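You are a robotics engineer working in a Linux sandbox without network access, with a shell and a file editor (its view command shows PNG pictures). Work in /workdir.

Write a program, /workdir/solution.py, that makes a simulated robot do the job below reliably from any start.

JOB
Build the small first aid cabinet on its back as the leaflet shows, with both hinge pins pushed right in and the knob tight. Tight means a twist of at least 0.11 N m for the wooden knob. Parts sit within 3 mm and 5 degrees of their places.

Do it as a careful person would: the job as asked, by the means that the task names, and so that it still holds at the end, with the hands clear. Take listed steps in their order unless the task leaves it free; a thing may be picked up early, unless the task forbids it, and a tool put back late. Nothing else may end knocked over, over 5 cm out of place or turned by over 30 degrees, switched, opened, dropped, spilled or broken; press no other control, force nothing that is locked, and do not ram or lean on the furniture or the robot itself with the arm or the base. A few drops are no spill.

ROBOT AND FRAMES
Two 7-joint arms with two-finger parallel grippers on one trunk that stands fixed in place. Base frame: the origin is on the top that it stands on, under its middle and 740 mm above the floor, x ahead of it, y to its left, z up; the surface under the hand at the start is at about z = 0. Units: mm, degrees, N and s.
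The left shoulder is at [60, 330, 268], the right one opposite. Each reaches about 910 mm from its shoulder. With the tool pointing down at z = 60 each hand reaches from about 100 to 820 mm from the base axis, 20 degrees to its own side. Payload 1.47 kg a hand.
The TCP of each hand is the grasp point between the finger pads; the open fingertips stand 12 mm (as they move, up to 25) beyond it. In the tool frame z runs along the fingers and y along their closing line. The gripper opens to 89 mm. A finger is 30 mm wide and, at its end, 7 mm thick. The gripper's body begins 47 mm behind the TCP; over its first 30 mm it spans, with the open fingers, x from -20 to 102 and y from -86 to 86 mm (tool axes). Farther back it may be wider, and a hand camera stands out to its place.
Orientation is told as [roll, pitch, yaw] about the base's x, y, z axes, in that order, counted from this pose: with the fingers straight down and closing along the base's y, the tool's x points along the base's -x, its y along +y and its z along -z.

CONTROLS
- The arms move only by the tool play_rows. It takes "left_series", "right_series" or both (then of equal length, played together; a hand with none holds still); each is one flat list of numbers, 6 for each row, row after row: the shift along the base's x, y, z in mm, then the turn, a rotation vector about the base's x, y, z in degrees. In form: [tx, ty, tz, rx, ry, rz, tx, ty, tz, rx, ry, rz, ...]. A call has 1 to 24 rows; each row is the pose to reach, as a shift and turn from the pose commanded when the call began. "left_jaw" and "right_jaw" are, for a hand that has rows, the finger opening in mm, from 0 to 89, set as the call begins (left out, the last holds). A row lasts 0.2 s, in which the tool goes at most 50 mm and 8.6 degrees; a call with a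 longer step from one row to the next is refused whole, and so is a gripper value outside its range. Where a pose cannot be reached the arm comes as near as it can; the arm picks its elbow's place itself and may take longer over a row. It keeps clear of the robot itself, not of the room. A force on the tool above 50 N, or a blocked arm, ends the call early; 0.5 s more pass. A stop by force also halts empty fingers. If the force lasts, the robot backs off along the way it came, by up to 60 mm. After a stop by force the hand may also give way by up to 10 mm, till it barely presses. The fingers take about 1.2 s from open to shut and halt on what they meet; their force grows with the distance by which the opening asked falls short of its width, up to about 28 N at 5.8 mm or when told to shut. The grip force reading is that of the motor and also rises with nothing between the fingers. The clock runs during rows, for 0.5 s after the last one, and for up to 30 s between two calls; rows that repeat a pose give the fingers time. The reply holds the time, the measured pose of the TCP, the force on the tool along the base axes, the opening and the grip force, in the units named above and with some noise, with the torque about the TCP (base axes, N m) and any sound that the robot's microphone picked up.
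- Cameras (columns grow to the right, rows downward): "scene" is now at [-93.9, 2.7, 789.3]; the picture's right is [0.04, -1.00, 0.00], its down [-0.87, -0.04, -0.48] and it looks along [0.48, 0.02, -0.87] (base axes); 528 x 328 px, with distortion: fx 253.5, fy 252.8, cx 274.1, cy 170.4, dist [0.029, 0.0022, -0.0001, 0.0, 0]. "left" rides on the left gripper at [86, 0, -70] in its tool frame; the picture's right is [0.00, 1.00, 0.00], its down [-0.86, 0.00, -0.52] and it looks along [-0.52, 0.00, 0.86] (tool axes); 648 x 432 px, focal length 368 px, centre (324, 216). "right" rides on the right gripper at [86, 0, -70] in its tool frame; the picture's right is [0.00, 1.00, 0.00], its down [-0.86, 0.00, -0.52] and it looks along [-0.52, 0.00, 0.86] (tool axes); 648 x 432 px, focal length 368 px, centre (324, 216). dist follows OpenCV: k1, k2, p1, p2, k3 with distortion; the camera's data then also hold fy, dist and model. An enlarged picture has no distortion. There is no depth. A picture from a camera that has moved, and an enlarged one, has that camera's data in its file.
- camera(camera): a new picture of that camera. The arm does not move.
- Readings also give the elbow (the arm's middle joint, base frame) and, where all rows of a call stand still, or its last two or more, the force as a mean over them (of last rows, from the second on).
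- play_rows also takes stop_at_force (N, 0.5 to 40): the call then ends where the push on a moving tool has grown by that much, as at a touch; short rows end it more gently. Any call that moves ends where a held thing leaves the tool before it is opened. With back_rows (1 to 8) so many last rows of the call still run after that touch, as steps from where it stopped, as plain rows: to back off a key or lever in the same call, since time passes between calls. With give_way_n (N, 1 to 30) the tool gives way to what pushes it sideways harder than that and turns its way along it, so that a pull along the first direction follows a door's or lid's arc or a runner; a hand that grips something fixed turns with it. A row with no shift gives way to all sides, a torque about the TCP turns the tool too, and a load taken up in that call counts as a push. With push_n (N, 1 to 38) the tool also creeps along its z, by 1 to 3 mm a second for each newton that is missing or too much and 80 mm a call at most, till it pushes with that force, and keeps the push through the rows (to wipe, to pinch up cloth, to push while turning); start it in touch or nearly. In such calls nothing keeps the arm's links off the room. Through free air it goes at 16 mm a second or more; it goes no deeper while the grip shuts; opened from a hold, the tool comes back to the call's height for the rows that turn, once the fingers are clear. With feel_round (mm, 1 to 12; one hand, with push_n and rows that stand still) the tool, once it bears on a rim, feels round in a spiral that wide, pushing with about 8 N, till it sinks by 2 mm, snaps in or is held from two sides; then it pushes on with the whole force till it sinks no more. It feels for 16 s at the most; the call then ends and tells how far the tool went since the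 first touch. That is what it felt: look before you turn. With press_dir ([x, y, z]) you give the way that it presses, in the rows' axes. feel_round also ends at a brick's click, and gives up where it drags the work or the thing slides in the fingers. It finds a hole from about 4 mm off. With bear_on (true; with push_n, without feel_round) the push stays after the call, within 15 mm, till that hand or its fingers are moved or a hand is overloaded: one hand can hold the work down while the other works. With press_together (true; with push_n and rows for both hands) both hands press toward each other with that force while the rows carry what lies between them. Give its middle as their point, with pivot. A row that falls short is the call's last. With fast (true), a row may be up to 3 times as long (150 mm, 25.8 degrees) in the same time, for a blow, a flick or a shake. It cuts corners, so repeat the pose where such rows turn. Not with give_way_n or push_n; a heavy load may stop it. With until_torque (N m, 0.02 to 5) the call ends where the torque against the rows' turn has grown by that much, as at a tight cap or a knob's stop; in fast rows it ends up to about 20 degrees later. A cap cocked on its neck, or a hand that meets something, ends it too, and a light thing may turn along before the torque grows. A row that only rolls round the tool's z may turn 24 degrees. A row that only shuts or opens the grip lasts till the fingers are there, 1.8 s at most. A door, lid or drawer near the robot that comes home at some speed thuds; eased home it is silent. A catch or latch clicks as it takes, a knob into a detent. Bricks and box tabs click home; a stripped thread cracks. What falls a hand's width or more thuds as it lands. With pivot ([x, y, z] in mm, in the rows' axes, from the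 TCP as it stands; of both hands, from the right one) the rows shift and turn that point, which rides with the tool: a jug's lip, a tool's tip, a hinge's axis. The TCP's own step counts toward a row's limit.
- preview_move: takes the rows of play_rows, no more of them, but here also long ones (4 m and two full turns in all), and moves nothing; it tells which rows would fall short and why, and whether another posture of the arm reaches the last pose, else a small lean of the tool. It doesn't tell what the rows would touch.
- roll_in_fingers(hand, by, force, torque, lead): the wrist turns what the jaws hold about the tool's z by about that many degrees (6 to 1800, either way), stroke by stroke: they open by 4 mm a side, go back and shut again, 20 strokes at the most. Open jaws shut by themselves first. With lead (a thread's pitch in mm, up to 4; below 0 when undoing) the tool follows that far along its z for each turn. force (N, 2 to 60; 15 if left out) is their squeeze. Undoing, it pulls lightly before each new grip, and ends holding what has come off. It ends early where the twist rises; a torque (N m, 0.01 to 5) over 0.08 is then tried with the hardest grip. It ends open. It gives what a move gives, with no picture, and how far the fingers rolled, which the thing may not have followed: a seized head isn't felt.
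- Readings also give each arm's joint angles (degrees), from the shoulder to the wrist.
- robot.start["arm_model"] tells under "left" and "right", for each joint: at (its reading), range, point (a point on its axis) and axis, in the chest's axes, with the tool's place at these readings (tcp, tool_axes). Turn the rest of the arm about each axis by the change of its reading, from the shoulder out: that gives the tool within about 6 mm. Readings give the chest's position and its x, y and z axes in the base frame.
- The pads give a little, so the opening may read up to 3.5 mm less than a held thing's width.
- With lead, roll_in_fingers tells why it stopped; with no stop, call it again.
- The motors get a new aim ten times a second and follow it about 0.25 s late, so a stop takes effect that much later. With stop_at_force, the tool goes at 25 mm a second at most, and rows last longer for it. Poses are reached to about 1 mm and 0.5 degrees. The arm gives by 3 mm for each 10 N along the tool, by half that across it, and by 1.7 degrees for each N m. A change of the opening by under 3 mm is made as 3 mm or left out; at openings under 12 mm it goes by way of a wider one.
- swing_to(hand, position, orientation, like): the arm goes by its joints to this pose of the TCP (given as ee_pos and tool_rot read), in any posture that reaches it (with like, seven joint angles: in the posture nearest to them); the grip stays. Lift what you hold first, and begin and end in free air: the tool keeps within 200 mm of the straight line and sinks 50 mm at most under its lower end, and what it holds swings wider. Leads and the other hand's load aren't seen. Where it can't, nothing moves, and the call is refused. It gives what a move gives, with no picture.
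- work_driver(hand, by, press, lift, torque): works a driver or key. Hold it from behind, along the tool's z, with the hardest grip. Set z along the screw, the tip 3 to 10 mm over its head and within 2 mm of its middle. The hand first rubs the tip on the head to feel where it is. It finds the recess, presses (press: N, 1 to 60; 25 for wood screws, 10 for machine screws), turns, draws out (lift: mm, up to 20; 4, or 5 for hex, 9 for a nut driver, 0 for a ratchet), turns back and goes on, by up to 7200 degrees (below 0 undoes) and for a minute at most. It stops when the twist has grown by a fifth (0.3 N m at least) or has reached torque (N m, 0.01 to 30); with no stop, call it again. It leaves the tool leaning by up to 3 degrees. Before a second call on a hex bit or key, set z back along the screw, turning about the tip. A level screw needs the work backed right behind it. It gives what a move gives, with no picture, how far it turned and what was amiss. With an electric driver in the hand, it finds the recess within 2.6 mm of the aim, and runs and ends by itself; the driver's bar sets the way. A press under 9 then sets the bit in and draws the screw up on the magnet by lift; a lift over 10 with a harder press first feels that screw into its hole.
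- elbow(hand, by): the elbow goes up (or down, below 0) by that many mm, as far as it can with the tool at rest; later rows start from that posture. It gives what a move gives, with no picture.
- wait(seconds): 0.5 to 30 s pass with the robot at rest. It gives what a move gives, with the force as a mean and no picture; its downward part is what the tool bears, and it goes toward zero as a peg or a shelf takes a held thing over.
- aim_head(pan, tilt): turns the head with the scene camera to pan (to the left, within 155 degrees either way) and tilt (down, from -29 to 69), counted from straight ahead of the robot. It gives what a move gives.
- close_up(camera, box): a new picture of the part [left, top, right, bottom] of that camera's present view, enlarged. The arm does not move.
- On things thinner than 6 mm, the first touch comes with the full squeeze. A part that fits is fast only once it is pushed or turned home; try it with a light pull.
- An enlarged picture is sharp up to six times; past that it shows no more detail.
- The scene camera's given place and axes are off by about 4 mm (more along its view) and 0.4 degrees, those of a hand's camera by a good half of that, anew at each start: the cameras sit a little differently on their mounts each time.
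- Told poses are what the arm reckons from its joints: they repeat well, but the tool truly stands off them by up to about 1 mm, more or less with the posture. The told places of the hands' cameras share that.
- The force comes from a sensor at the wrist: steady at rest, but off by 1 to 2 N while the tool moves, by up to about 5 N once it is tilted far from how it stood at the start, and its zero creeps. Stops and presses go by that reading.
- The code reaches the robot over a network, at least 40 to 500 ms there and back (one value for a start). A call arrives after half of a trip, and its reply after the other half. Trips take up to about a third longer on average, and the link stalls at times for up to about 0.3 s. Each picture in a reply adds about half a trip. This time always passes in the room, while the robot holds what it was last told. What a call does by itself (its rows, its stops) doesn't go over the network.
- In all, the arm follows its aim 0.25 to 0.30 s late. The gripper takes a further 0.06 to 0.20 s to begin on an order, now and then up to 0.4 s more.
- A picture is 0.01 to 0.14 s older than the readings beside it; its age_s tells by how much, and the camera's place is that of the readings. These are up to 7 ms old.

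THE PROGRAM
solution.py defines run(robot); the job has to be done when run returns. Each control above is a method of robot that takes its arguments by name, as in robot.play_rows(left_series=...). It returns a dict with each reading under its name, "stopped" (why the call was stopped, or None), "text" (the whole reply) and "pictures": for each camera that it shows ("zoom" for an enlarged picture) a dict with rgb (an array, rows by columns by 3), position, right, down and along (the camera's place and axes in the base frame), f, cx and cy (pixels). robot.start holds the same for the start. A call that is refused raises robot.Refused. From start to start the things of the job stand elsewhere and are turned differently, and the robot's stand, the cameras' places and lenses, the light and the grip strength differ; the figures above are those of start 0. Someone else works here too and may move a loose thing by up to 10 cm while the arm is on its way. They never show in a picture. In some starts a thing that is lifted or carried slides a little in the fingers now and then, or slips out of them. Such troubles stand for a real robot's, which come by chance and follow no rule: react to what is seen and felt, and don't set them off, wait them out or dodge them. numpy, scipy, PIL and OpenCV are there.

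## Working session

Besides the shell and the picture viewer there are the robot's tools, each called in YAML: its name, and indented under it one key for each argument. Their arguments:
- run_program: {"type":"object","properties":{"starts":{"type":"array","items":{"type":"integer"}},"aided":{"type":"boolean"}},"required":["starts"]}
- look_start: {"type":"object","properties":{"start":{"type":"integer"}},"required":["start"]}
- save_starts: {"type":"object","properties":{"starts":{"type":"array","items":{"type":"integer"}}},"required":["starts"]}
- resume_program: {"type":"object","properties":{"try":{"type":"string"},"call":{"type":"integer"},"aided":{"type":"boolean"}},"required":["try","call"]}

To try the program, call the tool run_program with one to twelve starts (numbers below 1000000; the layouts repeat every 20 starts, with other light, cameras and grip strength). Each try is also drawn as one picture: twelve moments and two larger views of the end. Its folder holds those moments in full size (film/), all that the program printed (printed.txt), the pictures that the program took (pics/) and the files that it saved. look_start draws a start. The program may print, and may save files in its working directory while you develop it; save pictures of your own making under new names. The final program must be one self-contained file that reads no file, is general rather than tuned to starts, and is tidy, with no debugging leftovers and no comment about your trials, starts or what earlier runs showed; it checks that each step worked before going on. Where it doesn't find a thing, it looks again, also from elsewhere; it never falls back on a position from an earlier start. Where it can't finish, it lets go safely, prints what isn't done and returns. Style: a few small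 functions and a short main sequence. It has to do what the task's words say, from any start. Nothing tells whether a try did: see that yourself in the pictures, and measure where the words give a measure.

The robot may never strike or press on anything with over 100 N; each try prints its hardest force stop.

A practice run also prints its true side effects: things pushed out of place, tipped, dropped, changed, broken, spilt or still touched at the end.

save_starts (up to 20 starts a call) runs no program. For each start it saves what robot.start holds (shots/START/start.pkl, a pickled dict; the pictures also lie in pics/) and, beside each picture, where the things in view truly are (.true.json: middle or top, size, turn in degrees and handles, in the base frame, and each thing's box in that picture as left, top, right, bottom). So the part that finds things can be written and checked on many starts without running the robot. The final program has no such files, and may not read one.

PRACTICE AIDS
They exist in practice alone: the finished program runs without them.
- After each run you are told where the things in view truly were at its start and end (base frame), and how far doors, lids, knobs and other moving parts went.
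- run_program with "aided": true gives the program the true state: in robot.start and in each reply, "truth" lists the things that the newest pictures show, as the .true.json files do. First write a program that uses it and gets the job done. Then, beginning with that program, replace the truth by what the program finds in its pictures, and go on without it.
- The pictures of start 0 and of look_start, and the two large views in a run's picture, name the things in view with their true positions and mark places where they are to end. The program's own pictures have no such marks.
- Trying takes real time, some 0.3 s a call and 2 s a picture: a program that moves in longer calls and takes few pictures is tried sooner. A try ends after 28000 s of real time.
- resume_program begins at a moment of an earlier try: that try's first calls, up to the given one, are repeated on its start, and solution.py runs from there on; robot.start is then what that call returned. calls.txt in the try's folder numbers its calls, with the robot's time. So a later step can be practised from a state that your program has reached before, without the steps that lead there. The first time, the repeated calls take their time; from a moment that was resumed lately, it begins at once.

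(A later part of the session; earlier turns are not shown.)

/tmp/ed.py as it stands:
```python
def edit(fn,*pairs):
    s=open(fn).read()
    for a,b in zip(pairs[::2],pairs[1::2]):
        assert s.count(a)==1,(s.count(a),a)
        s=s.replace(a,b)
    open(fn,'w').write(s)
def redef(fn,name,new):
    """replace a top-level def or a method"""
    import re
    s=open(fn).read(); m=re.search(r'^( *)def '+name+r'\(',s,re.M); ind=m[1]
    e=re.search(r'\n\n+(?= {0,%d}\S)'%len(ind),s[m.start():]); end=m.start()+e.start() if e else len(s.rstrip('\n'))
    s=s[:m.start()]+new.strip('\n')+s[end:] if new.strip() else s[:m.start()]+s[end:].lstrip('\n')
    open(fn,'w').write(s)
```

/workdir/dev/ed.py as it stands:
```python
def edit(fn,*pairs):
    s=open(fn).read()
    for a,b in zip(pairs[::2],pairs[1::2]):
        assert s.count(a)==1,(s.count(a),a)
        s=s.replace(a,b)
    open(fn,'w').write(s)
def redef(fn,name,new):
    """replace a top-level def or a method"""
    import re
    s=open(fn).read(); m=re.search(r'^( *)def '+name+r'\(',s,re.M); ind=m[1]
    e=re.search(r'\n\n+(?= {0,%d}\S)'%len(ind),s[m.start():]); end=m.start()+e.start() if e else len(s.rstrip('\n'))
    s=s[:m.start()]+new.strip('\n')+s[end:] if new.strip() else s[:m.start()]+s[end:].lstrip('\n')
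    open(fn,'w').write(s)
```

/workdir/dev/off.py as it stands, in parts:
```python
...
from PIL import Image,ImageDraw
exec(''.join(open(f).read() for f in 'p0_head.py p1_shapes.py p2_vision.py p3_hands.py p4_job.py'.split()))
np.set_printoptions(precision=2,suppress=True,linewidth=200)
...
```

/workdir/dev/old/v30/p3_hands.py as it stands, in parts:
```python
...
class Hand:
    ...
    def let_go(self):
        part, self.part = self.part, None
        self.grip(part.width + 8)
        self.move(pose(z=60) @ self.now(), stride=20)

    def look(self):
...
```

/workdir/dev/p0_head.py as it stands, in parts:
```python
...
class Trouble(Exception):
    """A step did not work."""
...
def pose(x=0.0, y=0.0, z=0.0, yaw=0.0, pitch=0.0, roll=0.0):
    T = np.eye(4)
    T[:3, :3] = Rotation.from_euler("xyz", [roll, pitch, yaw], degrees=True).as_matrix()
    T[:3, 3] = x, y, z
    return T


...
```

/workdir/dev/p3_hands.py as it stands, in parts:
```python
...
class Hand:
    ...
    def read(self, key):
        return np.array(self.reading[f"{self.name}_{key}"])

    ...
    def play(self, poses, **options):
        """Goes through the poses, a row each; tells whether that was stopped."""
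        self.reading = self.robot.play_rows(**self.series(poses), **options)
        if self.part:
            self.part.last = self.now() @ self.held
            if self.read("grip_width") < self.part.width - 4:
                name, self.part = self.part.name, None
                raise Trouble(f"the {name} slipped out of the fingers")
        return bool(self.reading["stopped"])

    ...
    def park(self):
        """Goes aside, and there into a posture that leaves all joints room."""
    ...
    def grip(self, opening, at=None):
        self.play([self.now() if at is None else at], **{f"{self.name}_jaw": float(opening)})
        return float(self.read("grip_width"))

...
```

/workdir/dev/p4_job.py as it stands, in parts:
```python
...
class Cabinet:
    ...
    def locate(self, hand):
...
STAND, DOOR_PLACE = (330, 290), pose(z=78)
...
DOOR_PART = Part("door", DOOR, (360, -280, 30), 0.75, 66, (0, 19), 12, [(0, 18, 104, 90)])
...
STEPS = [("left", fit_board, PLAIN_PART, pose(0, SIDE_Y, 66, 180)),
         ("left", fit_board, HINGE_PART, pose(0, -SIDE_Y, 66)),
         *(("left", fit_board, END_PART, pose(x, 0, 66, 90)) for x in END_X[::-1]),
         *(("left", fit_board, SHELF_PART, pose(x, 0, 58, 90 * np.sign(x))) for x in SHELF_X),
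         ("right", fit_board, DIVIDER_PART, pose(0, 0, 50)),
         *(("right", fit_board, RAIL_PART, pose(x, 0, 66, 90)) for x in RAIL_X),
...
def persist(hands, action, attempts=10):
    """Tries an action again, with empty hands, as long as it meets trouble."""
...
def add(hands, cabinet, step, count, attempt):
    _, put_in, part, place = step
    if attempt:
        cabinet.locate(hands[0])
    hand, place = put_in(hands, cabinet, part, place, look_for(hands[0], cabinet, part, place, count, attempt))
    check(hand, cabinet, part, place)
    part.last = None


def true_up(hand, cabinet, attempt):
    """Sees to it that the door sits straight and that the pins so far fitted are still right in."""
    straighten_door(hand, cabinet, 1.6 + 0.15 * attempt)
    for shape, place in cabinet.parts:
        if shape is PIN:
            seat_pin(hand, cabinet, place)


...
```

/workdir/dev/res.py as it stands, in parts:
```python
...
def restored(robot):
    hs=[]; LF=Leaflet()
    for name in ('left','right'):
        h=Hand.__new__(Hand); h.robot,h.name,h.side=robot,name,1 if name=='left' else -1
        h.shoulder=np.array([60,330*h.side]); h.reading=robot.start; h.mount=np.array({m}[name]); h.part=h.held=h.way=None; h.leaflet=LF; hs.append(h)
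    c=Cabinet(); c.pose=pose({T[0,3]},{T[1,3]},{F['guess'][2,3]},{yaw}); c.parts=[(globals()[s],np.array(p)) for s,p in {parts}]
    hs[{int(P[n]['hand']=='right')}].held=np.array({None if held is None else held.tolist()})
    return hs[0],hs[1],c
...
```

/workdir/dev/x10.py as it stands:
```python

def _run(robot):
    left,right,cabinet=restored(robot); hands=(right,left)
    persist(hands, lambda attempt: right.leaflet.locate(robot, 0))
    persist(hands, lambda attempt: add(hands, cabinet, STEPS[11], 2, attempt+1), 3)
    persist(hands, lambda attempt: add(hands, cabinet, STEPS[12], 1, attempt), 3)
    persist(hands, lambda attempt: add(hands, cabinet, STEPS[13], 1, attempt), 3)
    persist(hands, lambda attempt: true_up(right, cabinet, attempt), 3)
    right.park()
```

```bash
cd /workdir/dev; W=200 ./lg 68 173 1010 1085 . | grep -v cand | tail -32; echo; W=200 ./lg 68 160 1175 1275 'TROUBLE|HUNTED|>> |straddle|jaw.: 0|touch'; W=200 ./lg 68 160 1425 1790 'TROUBLE|HUNTED|straddle|jaw.: 0|INHAND|GAP' | head -50
```

```text
 1012.3 r n=14 goal [393.85 -344.86 190. 0. 0. 178.38] err [0.35 -0.15 0. -0.3 -0.1 0.22] F [0.1 0.5 0.4] M [-0.09 0.02 0.04] w 76.0 q7 -24.7 
 1015.4 r n=4 goal [393.85 -344.86 113.6 0. 0. 178.38] err [0.16 -0.25 0.5 0.2 -0. -0.08] F [-0.1 0.7 0.3] M [-0.1 -0.02 0.03] w 76.0 q7 -7.0 
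 1015.4 PIC 106 right [393.7 -344.6 114.1 0.2 0. 178.3]
 1015.4 FIT straddle DOOR pic 106 moved [-0.4 0.06 -0.34 0.04 0.04 -0.07] like 0.82 -> [374.25 -344.37 29.26 0.04 0.04 178.32]
 1017.0 r n=3 goal [374.21 -344.31 103.26 0.04 0.04 178.32] err [-0.2 0.19 0.43 0.15 -0.04 0.08] F [0.1 0.4 0.3] M [-0.07 0.03 0.04] w 76.0 q7 -8.0 
 1020.3 r n=13 touch=6 goal [374.43 -344.54 48.7 0.2 0. 178.4] err [-0.27 0.25 -0.2 0. 0. 0.] F [0.1 0.4 0.1] M [-0.06 0.02 0.04] w 76.0 q7 -5.0 
 1022.0 r n=1 {'right_jaw': 0.0} goal [374.24 -344.35 48.26 0.04 0.04 178.32] err [0.34 0.06 0.44 -0.15 -0.04 0.08] F [0.3 0.5 0.1] M [-0.04 -0.12 0.08] w 66.0 q7 -5.6 
 1027.4 r n=16 touch=15 goal [373.91 -344.37 134.38 0. -0.04 178.4] err [0.13 -0.56 -0.38 -0.1 0.04 -0.1] F [0. 0.4 -2.6] M [-0.07 0. 0.04] w 66.0 q7 -8.4 
 1033.7 r n=23 touch=4 goal [396.73 -215.69 134.18 -0.05 -0.02 175.57] err [0. 0.31 -0.18 0.15 -0.08 0.23] F [-0.2 0.2 -3.1] M [-0.04 -0.02 0.05] w 66.0 q7 13.9 
 1039.9 r n=23 touch=4 goal [419.65 -87.62 134.34 0.01 -0.04 172.87] err [0.28 -0.19 -0.04 -0.31 0.24 0.33] F [-0.1 0.5 -2.8] M [-0.08 -0.01 0.04] w 66.0 q7 41.1 
 1041.5 r n=4 touch=4 goal [422.78 -70.11 134.38 0. -0.04 172.47] err [-0.1 -0.13 0.52 0.3 -0.16 -0.47] F [-0.2 0.2 -2.6] M [-0.03 -0.03 0.04] w 66.0 q7 46.5 
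 1046.7 r n=17 touch=4 goal [423.07 -70.49 134.38 0. -0.04 -97.53] err [-0.13 0.31 0.12 -0.1 0.04 -0.07] F [0.1 0.6 -2.8] M [-0.09 0.03 0.04] w 66.0 q7 -43.9 
 1046.7 offset door [-0.15 0.28 26.12 -0.1 0.04 -0.07] touch_down
 1049.1 r n=3 goal [423.07 -70.49 134.5 0. -0.04 -97.53] err [-0.13 0.31 -0. -0.1 0.04 -0.07] F [-0.1 0.6 -2.5] M [-0.09 0. 0.04] w 66.0 q7 -43.9 
 1049.1 offset door [-0.15 0.28 26.12 -0.1 0.04 -0.07] touch_down
 1052.8 r n=19 touch=5 goal [423.4 -70.4 102.38 -0.1 0. -97.6] err [0.48 -0.56 8.92 0. 0.1 0.] F [-0.3 0.4 -2.4] M [-0.04 -0.04 0.05] w 66.0 q7 -39.7 STOP15 by as much as was asked; the commanded pose
 1052.8 offset door [0.3 -0.27 2.92 -0.1 0.14 -0.07] touch_down
 1054.3 r n=4 touch=15 goal [422.8 -70.8 126.3 -0.1 0.1 -97.6] err [-0.39 0.65 0.2 0.1 -0.1 -0.] F [-0.1 0.6 -2.8] M [-0.1 -0.01 0.03] w 66.0 q7 -41.9 
 1056.7 r n=8 goal [389.51 -64.19 159.45 14.02 2.87 -96.81] err [0.4 0.13 -0.06 -0.03 -0.02 0.22] F [0.5 1. -2.6] M [-0.16 0.11 0.] w 66.0 q7 -47.2 
 1059.0 r n=8 touch=3 goal [393.2 -65.08 144.85 14. 2.8 -96.6] err [0.22 -0.76 0.15 -0. -0. 0.] F [0.6 0.7 -2.8] M [-0.11 0.11 0.] w 66.0 q7 -45.0 
 1060.8 r n=9 touch=2 goal [391.22 -74.12 144.8 14. 2.8 -96.6] err [-5.53 0.63 -0.54 0.01 0.05 -0.22] F [0.6 2.4 -2.6] M [-0.07 0.1 -0.13] w 66.0 q7 -45.7 STOP6 by as much as was asked; the commanded 
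 1060.8 TROUBLE the door slipped out of the fingers
 1065.1 r n=18 touch=8 goal [405.22 -68.19 112.3 0. -0.04 -97.53] err [-0.65 -1.82 10. 2.6 0.04 0.33] F [-2.9 1.4 5.8] M [-0.15 0.19 0.03] w 44.9 q7 -41.5 stopped in row 18 (right hand): the held thin
 1067.3 r n=2 goal [403.5 -67.3 190. 2.6 0. -97.2] err [1.53 -0.4 -6.49 0.2 0.1 -0.1] F [0.1 0.1 0.] M [-0.04 0.02 0.04] w 0.0 q7 -51.2 stopped in row 2 (right hand): the held thing left the tool; the
 1067.3 TROUBLE the right hand does not get through
 1072.0 r n=1 {'right_jaw': 89.0} goal [309.8 -500.6 299.9 0.2 0.1 -90.1] err [-0.2 0.3 -0.2 -0.1 0. -0.] F [0.2 0.4 0.3] M [-0.07 0.03 0.03] w 88.8 q7 -123.5 
 1075.5 r n=12 goal [404.6 -48.71 389.74 0. 21. -90.] err [-1.02 -0.1 0.1 -0.07 0. 0.19] F [0. 0.4 0.2] M [-0.08 0. 0.03] w 88.8 q7 -74.5 
 1078.3 r n=3 goal [404.6 -48.71 389.74 0. 21. -90.] err [-0.57 -0.1 0.06 -0.07 0. 0.19] F [-0.1 0.6 0.] M [-0.09 0. 0.04] w 88.8 q7 -70.8 
 1078.3 PIC 107 right [404.5 -48.2 390. 0. 21. -89.8]

 1180.2 FIT straddle PIN pic 110 moved [0.44 1.78 -0.21 0. 0. 2.32] like 0.81 -> [203.62 -421.66 12.79 0. 0. -83.88]
 1185.2 r n=12 touch=6 goal [205.7 -439.2 32.9 -0.2 -0.2 -83.8] err [0.48 -0.25 -0.3 0. 0. -0.] F [-0.6 -0.1 1.4] M [-0.02 -0.07 -0.01] w 22.5 q7 -88.2 
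 1186.7 r n=1 {'right_jaw': 0.0} goal [205.54 -439.55 32.79 0. 0. -83.88] err [0.05 0.05 1.01 -0.1 0.2 0.08] F [-0.6 0. 1.2] M [-0.03 -0.08 -0.01] w 12.0 q7 -88.6 
 1190.2 r n=7 touch=15 goal [205.56 -439.6 63.93 0. 0.2 -83.8] err [-0.22 0.76 0.57 0.1 -0.1 -0.1] F [-0.8 0. 1.2] M [-0.02 -0.11 -0.01] w 12.0 q7 -93.9 
 1197.7 r n=23 touch=4 goal [288.38 -336.36 64.13 0.05 0.15 -87.41] err [0.21 -0.69 -0.33 -0.15 0.05 -0.09] F [-0.6 0.1 1.3] M [-0.04 -0.08 -0.02] w 12.0 q7 -67.5 
 1197.7 TROUBLE the hinge pin slipped out of the fingers
 1200.5 r n=23 touch=4 goal [367.19 -237.31 63.91 -0.02 0.2 -90.8] err [59.44 -46.16 0.08 0.11 0.2 1.9] F [-0.8 -0.3 1.4] M [0.02 -0.11 -0.02] w 0.0 q7 -61.5 stopped in row 9 (right hand): the held th
 1228.1 >> hunt right hinge pin
 1242.4 HUNTED hinge pin [344.3 -278.8 13. 0. 0. -31.] truth [([333.0, -274.0, 5.0], -27.0, 76)]
 1242.4 >> take right hinge pin
 1253.7 FIT straddle PIN pic 115 moved [2.82 -0.65 -0.05 0. 0. 3.83] like 0.86 -> [346.4 -280.79 12.93 0. 0. -27.17]
 1258.7 r n=12 touch=6 goal [362.8 -289.1 32.7 -0.2 -0.1 152.8] err [-0.14 0.27 0.2 -0. -0. 0.] F [-0.8 -0.1 1.6] M [-0.01 -0.11 -0.01] w 21.9 q7 32.4 
 1260.1 r n=1 {'right_jaw': 0.0} goal [362.41 -289.01 32.93 -0. -0. 152.83] err [-1.9 -1.1 2.97 -0.3 0. -0.03] F [-0.3 -0.6 7.8] M [0.03 -0.07 -0.01] w 0.0 q7 32.2 
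 1262.0 TROUBLE the fingers missed the hinge pin
 1441.7 FIT straddle PIN pic 135 moved [3.87 3.83 -0.08 -0. -0. -1.75] like 0.87 -> [345.33 -282.15 12.89 0. -0. -27.07]
 1448.4 r n=1 {'right_jaw': 0.0} goal [361.36 -290.34 32.89 -0. 0. 152.93] err [-2.55 -1.69 2.61 -0. -0.2 -0.23] F [-0.4 -0.2 8.7] M [-0.03 0.01 -0.01] w 0.0 q7 28.5 
 1450.2 TROUBLE the fingers missed the hinge pin
 1480.9 GAP -1 pic 137 None shift -0.2 truth
 1497.2 HUNTED hinge pin [345.2 -275.2 8. -0.3 -13.4 -27.5] truth [([334.0, -269.0, 5.0], -28.0, 101)]
 1509.3 FIT straddle PIN pic 140 moved [0.48 -0.12 0.02 -0. 0. -0.5] like 0.95 -> [345.58 -275.51 8.1 -0.22 -13.39 -27.97]
 1516.0 r n=1 {'right_jaw': 0.0} goal [356.99 -281.48 31.72 0.22 13.39 152.03] err [0.26 0.05 -0.78 0.26 0.21 0.06] F [-0.9 0.2 2.4] M [-0.05 0.03 -0.02] w 12.0 q7 54.1 
 1516.0 TROUBLE the hinge pin slipped out of the fingers
 1548.9 GAP -1 pic 142 None shift -0.2 truth
 1570.2 FIT straddle PIN pic 144 moved [2.98 3.37 -0.08 0. -0. -0.83] like 0.81 -> [340.39 -283.35 12.87 0. -0. -34.78]
 1576.9 r n=1 {'right_jaw': 0.0} goal [355.18 -293.62 32.87 -0. 0. 145.22] err [-1.54 -0.97 2.93 -0.1 0.1 -0.02] F [0.2 0.7 7.8] M [-0.08 -0.02 -0.02] w 0.0 q7 37.0 
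 1578.9 TROUBLE the fingers missed the hinge pin
 1609.5 GAP -1 pic 146 None shift 0.2 truth
 1627.1 HUNTED hinge pin [338.5 -278.5 6. 0. 0. -35.8] truth [([330.0, -272.0, 5.0], -35.0, 27)]
 1639.7 FIT straddle PIN pic 149 moved [-0.93 0.31 -0.01 -0. -0. 0.63] like 0.68 -> [337.96 -277.71 5.99 -0. -0. -35.14]
 1646.1 r n=1 {'right_jaw': 0.0} goal [352.68 -288.08 25.99 0. 0. 144.86] err [-0.03 0.01 0.21 0. -0.3 0.34] F [-0.6 0.8 2.] M [-0.14 -0.11 -0.02] w 12.0 q7 38.0 
 1691.0 r n=1 {'right_jaw': 0.0} goal [295.2 189.6 138.9 0.3 -0.2 -91.8] err [0. 0. 0.2 0. 0. -0.] F [-0.3 0.8 1.8] M [-0.15 -0.05 -0.02] w 12.0 q7 -16.1 
 1692.8 INHAND hinge pin 150 [-10.4 -0.3 -0.6] tilt 28
 1700.0 INHAND hinge pin 151 [-10.5 -0.5 -1.3] tilt 27
 1702.0 INHAND hinge pin 152 [-11. 0.3 -1.3] tilt 27
 1704.0 INHAND hinge pin 153 [-10.7 0.4 -1.2] tilt 28
 1706.1 INHAND hinge pin 154 [-11.1 -0. -1.] tilt 28
 1708.1 INHAND hinge pin 155 [-11.3 -0.4 -1.2] tilt 28
 1710.2 INHAND hinge pin 156 [-10.6 0.3 -1.1] tilt 28
 1732.5 GAP -1 pic 158 22.5 shift -0.5 truth 21.0
 1734.9 r n=1 {'right_jaw': 0.0} goal [294.5 145. 172.4 -0.3 31.1 -90.3] err [0. 0. 0. -0.05 -0. 0.09] F [-0.5 1. 2.1] M [-0.31 -0.09 -0.07] w 0.0 q7 -62.4 
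 1757.0 GAP -1 pic 159 11.6 shift 0.1 truth 10.0
 1759.2 r n=1 {'right_jaw': 0.0} goal [293.9 144.8 171.7 0.2 31. -90.] err [0.09 0. 0.05 -0.21 -0.1 0.34] F [-0.4 0.7 2.] M [-0.28 -0.07 -0.05] w 0.0 q7 -62.2 
 1783.9 GAP -1 pic 160 0 shift -0.4 truth -0.9
```

View /workdir/runs/068_start173/film.png

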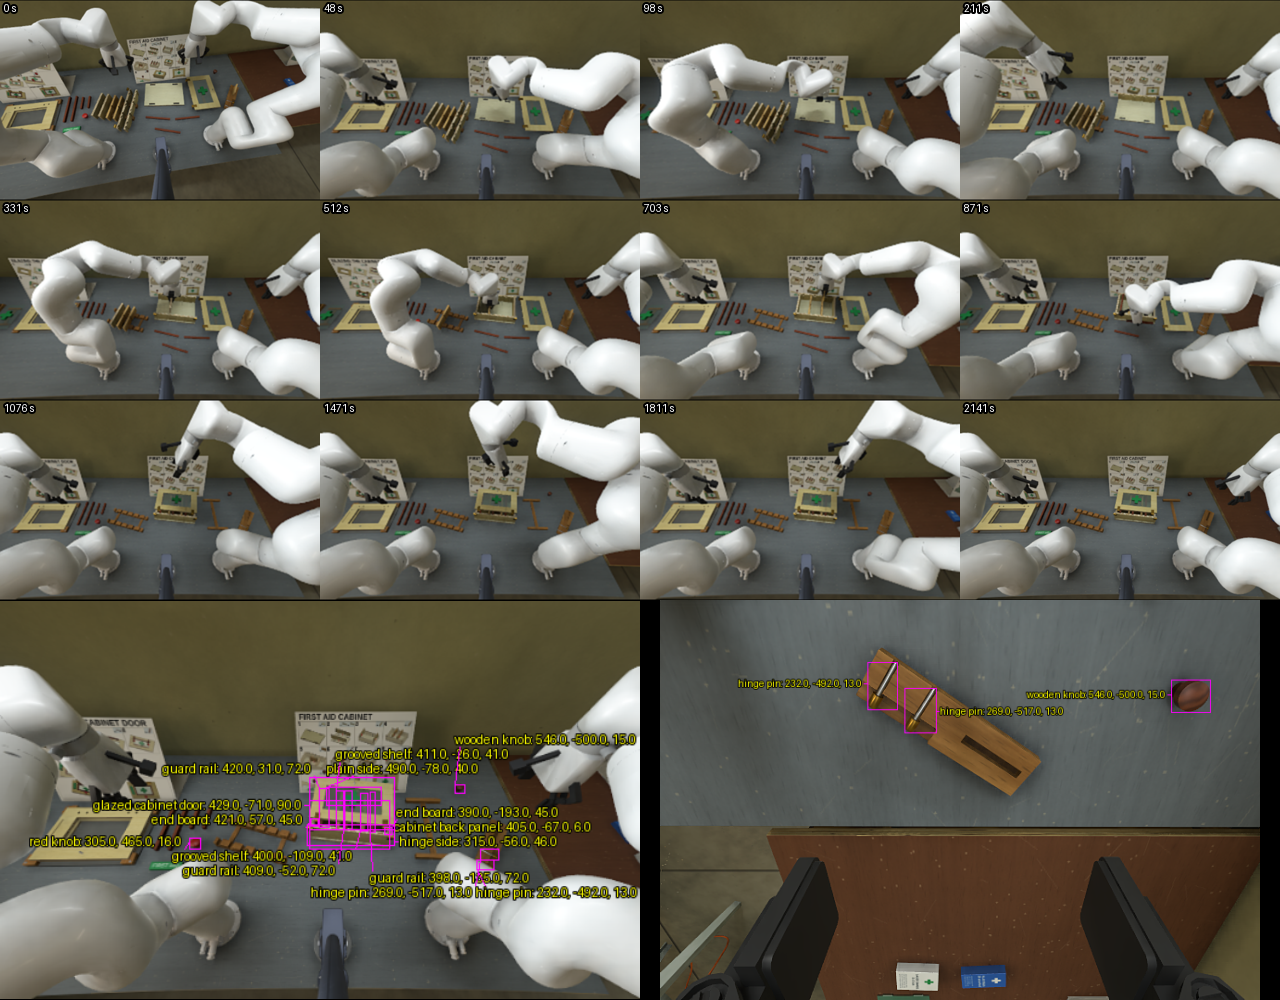

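```bash
cd /workdir/dev; cat > /tmp/e.py <<'E'
from ed import *
edit('p3_hands.py','''                name, self.part = self.part.name, None
                raise Trouble(f"the {name} slipped out of the fingers")
''','''                part, self.part = self.part, None
                self.grip(part.width + 10)  # or the fingers might catch it again and drag it along
                raise Trouble(f"the {part.name} slipped out of the fingers")
''')
edit('p4_job.py','''    if attempt:
        cabinet.locate(hands[0])
    hand, place = put_in''','''    if attempt:
        with suppress(Trouble):  # a door that has slipped may hide it
            cabinet.locate(hands[0])
    hand, place = put_in''')
open('x10.py','w').write('''
def _run(robot):
    left,right,cabinet=restored(robot); hands=(right,left)
    DOOR_PART.last=cabinet.pose@DOOR_PLACE
    if right.read('grip_width')>30: right.grip(76)
    persist(hands, lambda attempt: right.leaflet.locate(robot, 0))
    persist(hands, lambda attempt: add(hands, cabinet, STEPS[10], 1, attempt+1), 4)
    persist(hands, lambda attempt: true_up(right, cabinet, attempt), 3)
    right.park()
''')
E
PYTHONPATH=/tmp python3 /tmp/e.py; cat res.py; grep -nE ' 10(5|6|7)[0-9]\.[0-9] s' ../runs/068_start173/calls.txt | cut -c1-60; ./lg 68 173 990 1010 'PIC|FIT'
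```

```text
# res.py RUN START PICN  -> state.py with restored(robot)
import pickle,sys,numpy as np
run,start,n=map(int,sys.argv[1:4])
D=pickle.load(open(f'/workdir/runs/{run:03d}_start{start}/dump.pkl','rb'))
P=D['pics']; m={}
for p in P[:max(n+1,20)]: m[p['hand']]=(np.linalg.inv(p['tool'])@p['camera']).tolist()
F=[f for f in D['fits'] if f['n']<=n and f['who']=='refit'][-1]
T=F['T'].copy(); yaw=np.degrees(np.arctan2(T[1,0],T[0,0]))
built=[f for f in D['fits'] if f['n']<=n][-1]['built']
parts=[(s,p.tolist()) for s,p in D['parts'][:built]]
held=P[n]['held']
open('state.py','w').write(f'''
def restored(robot):
    hs=[]; LF=Leaflet()
    for name in ('left','right'):
        h=Hand.__new__(Hand); h.robot,h.name,h.side=robot,name,1 if name=='left' else -1
        h.shoulder=np.array([60,330*h.side]); h.reading=robot.start; h.mount=np.array({m}[name]); h.part=h.held=h.way=None; h.leaflet=LF; hs.append(h)
    c=Cabinet(); c.pose=pose({T[0,3]},{T[1,3]},{F['guess'][2,3]},{yaw}); c.parts=[(globals()[s],np.array(p)) for s,p in {parts}]
    hs[{int(P[n]['hand']=='right')}].held=np.array({None if held is None else held.tolist()})
    return hs[0],hs[1],c
''')
print(built,[s for s,_ in parts],P[n]['t'],P[n]['part'])
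586:586 1052.8 s play_rows
587:587 1054.3 s play_rows
588:588 1056.7 s play_rows
589:589 1059.0 s play_rows
590:590 1060.8 s play_rows
591:591 1065.1 s play_rows
592:592 1066.2 s elbow
593:593 1067.3 s play_rows
594:594 1069.8 s swing_to
595:595 1072.0 s play_rows
596:596 1072.1 s preview_move
597:597 1075.5 s play_rows
598:598 1076.9 s elbow
599:599 1078.3 s play_rows
600:600 1078.5 s camera
 1004.2 PIC 105 right [358.9 -260.8 342.9 0.3 21. -90.]
```

```bash
cd /workdir/dev; ls; cat x10.py; wc -l p*.py
```

```text
bias.py
devtools.py
drop.py
ed.py
fc.py
fz.py
gp.py
h1.py
ih.py
kin.py
lg
mk.sh
mont.py
off.py
ok.py
old
p0_head.py
p1_shapes.py
p2_vision.py
p3_hands.py
p4_job.py
pins.py
pk.py
res.py
res2.py
rv.py
s0.py
s1.py
sg.py
spread.py
state.py
stop_door.py
t_.py
tilt.py
tr.py
u.py
v.py
x1.py
x10.py
x2.py
x3.py
x4.py
x5.py
x6.py
x7.py
x8.py
x9.py
x9k.py
z1.py
z10.py
z11.py
z12.py
z2.py
z3.py
z4.py
z5.py
z6.py
z7.py
z8.py
z9.py

def _run(robot):
    left,right,cabinet=restored(robot); hands=(right,left)
    DOOR_PART.last=cabinet.pose@DOOR_PLACE
    if right.read('grip_width')>30: right.grip(76)
    persist(hands, lambda attempt: right.leaflet.locate(robot, 0))
    persist(hands, lambda attempt: add(hands, cabinet, STEPS[10], 1, attempt+1), 4)
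    persist(hands, lambda attempt: true_up(right, cabinet, attempt), 3)
    right.park()
   72 p0_head.py
  130 p1_shapes.py
  193 p2_vision.py
  183 p3_hands.py
  671 p4_job.py
   16 pins.py
   20 pk.py
 1285 total
```

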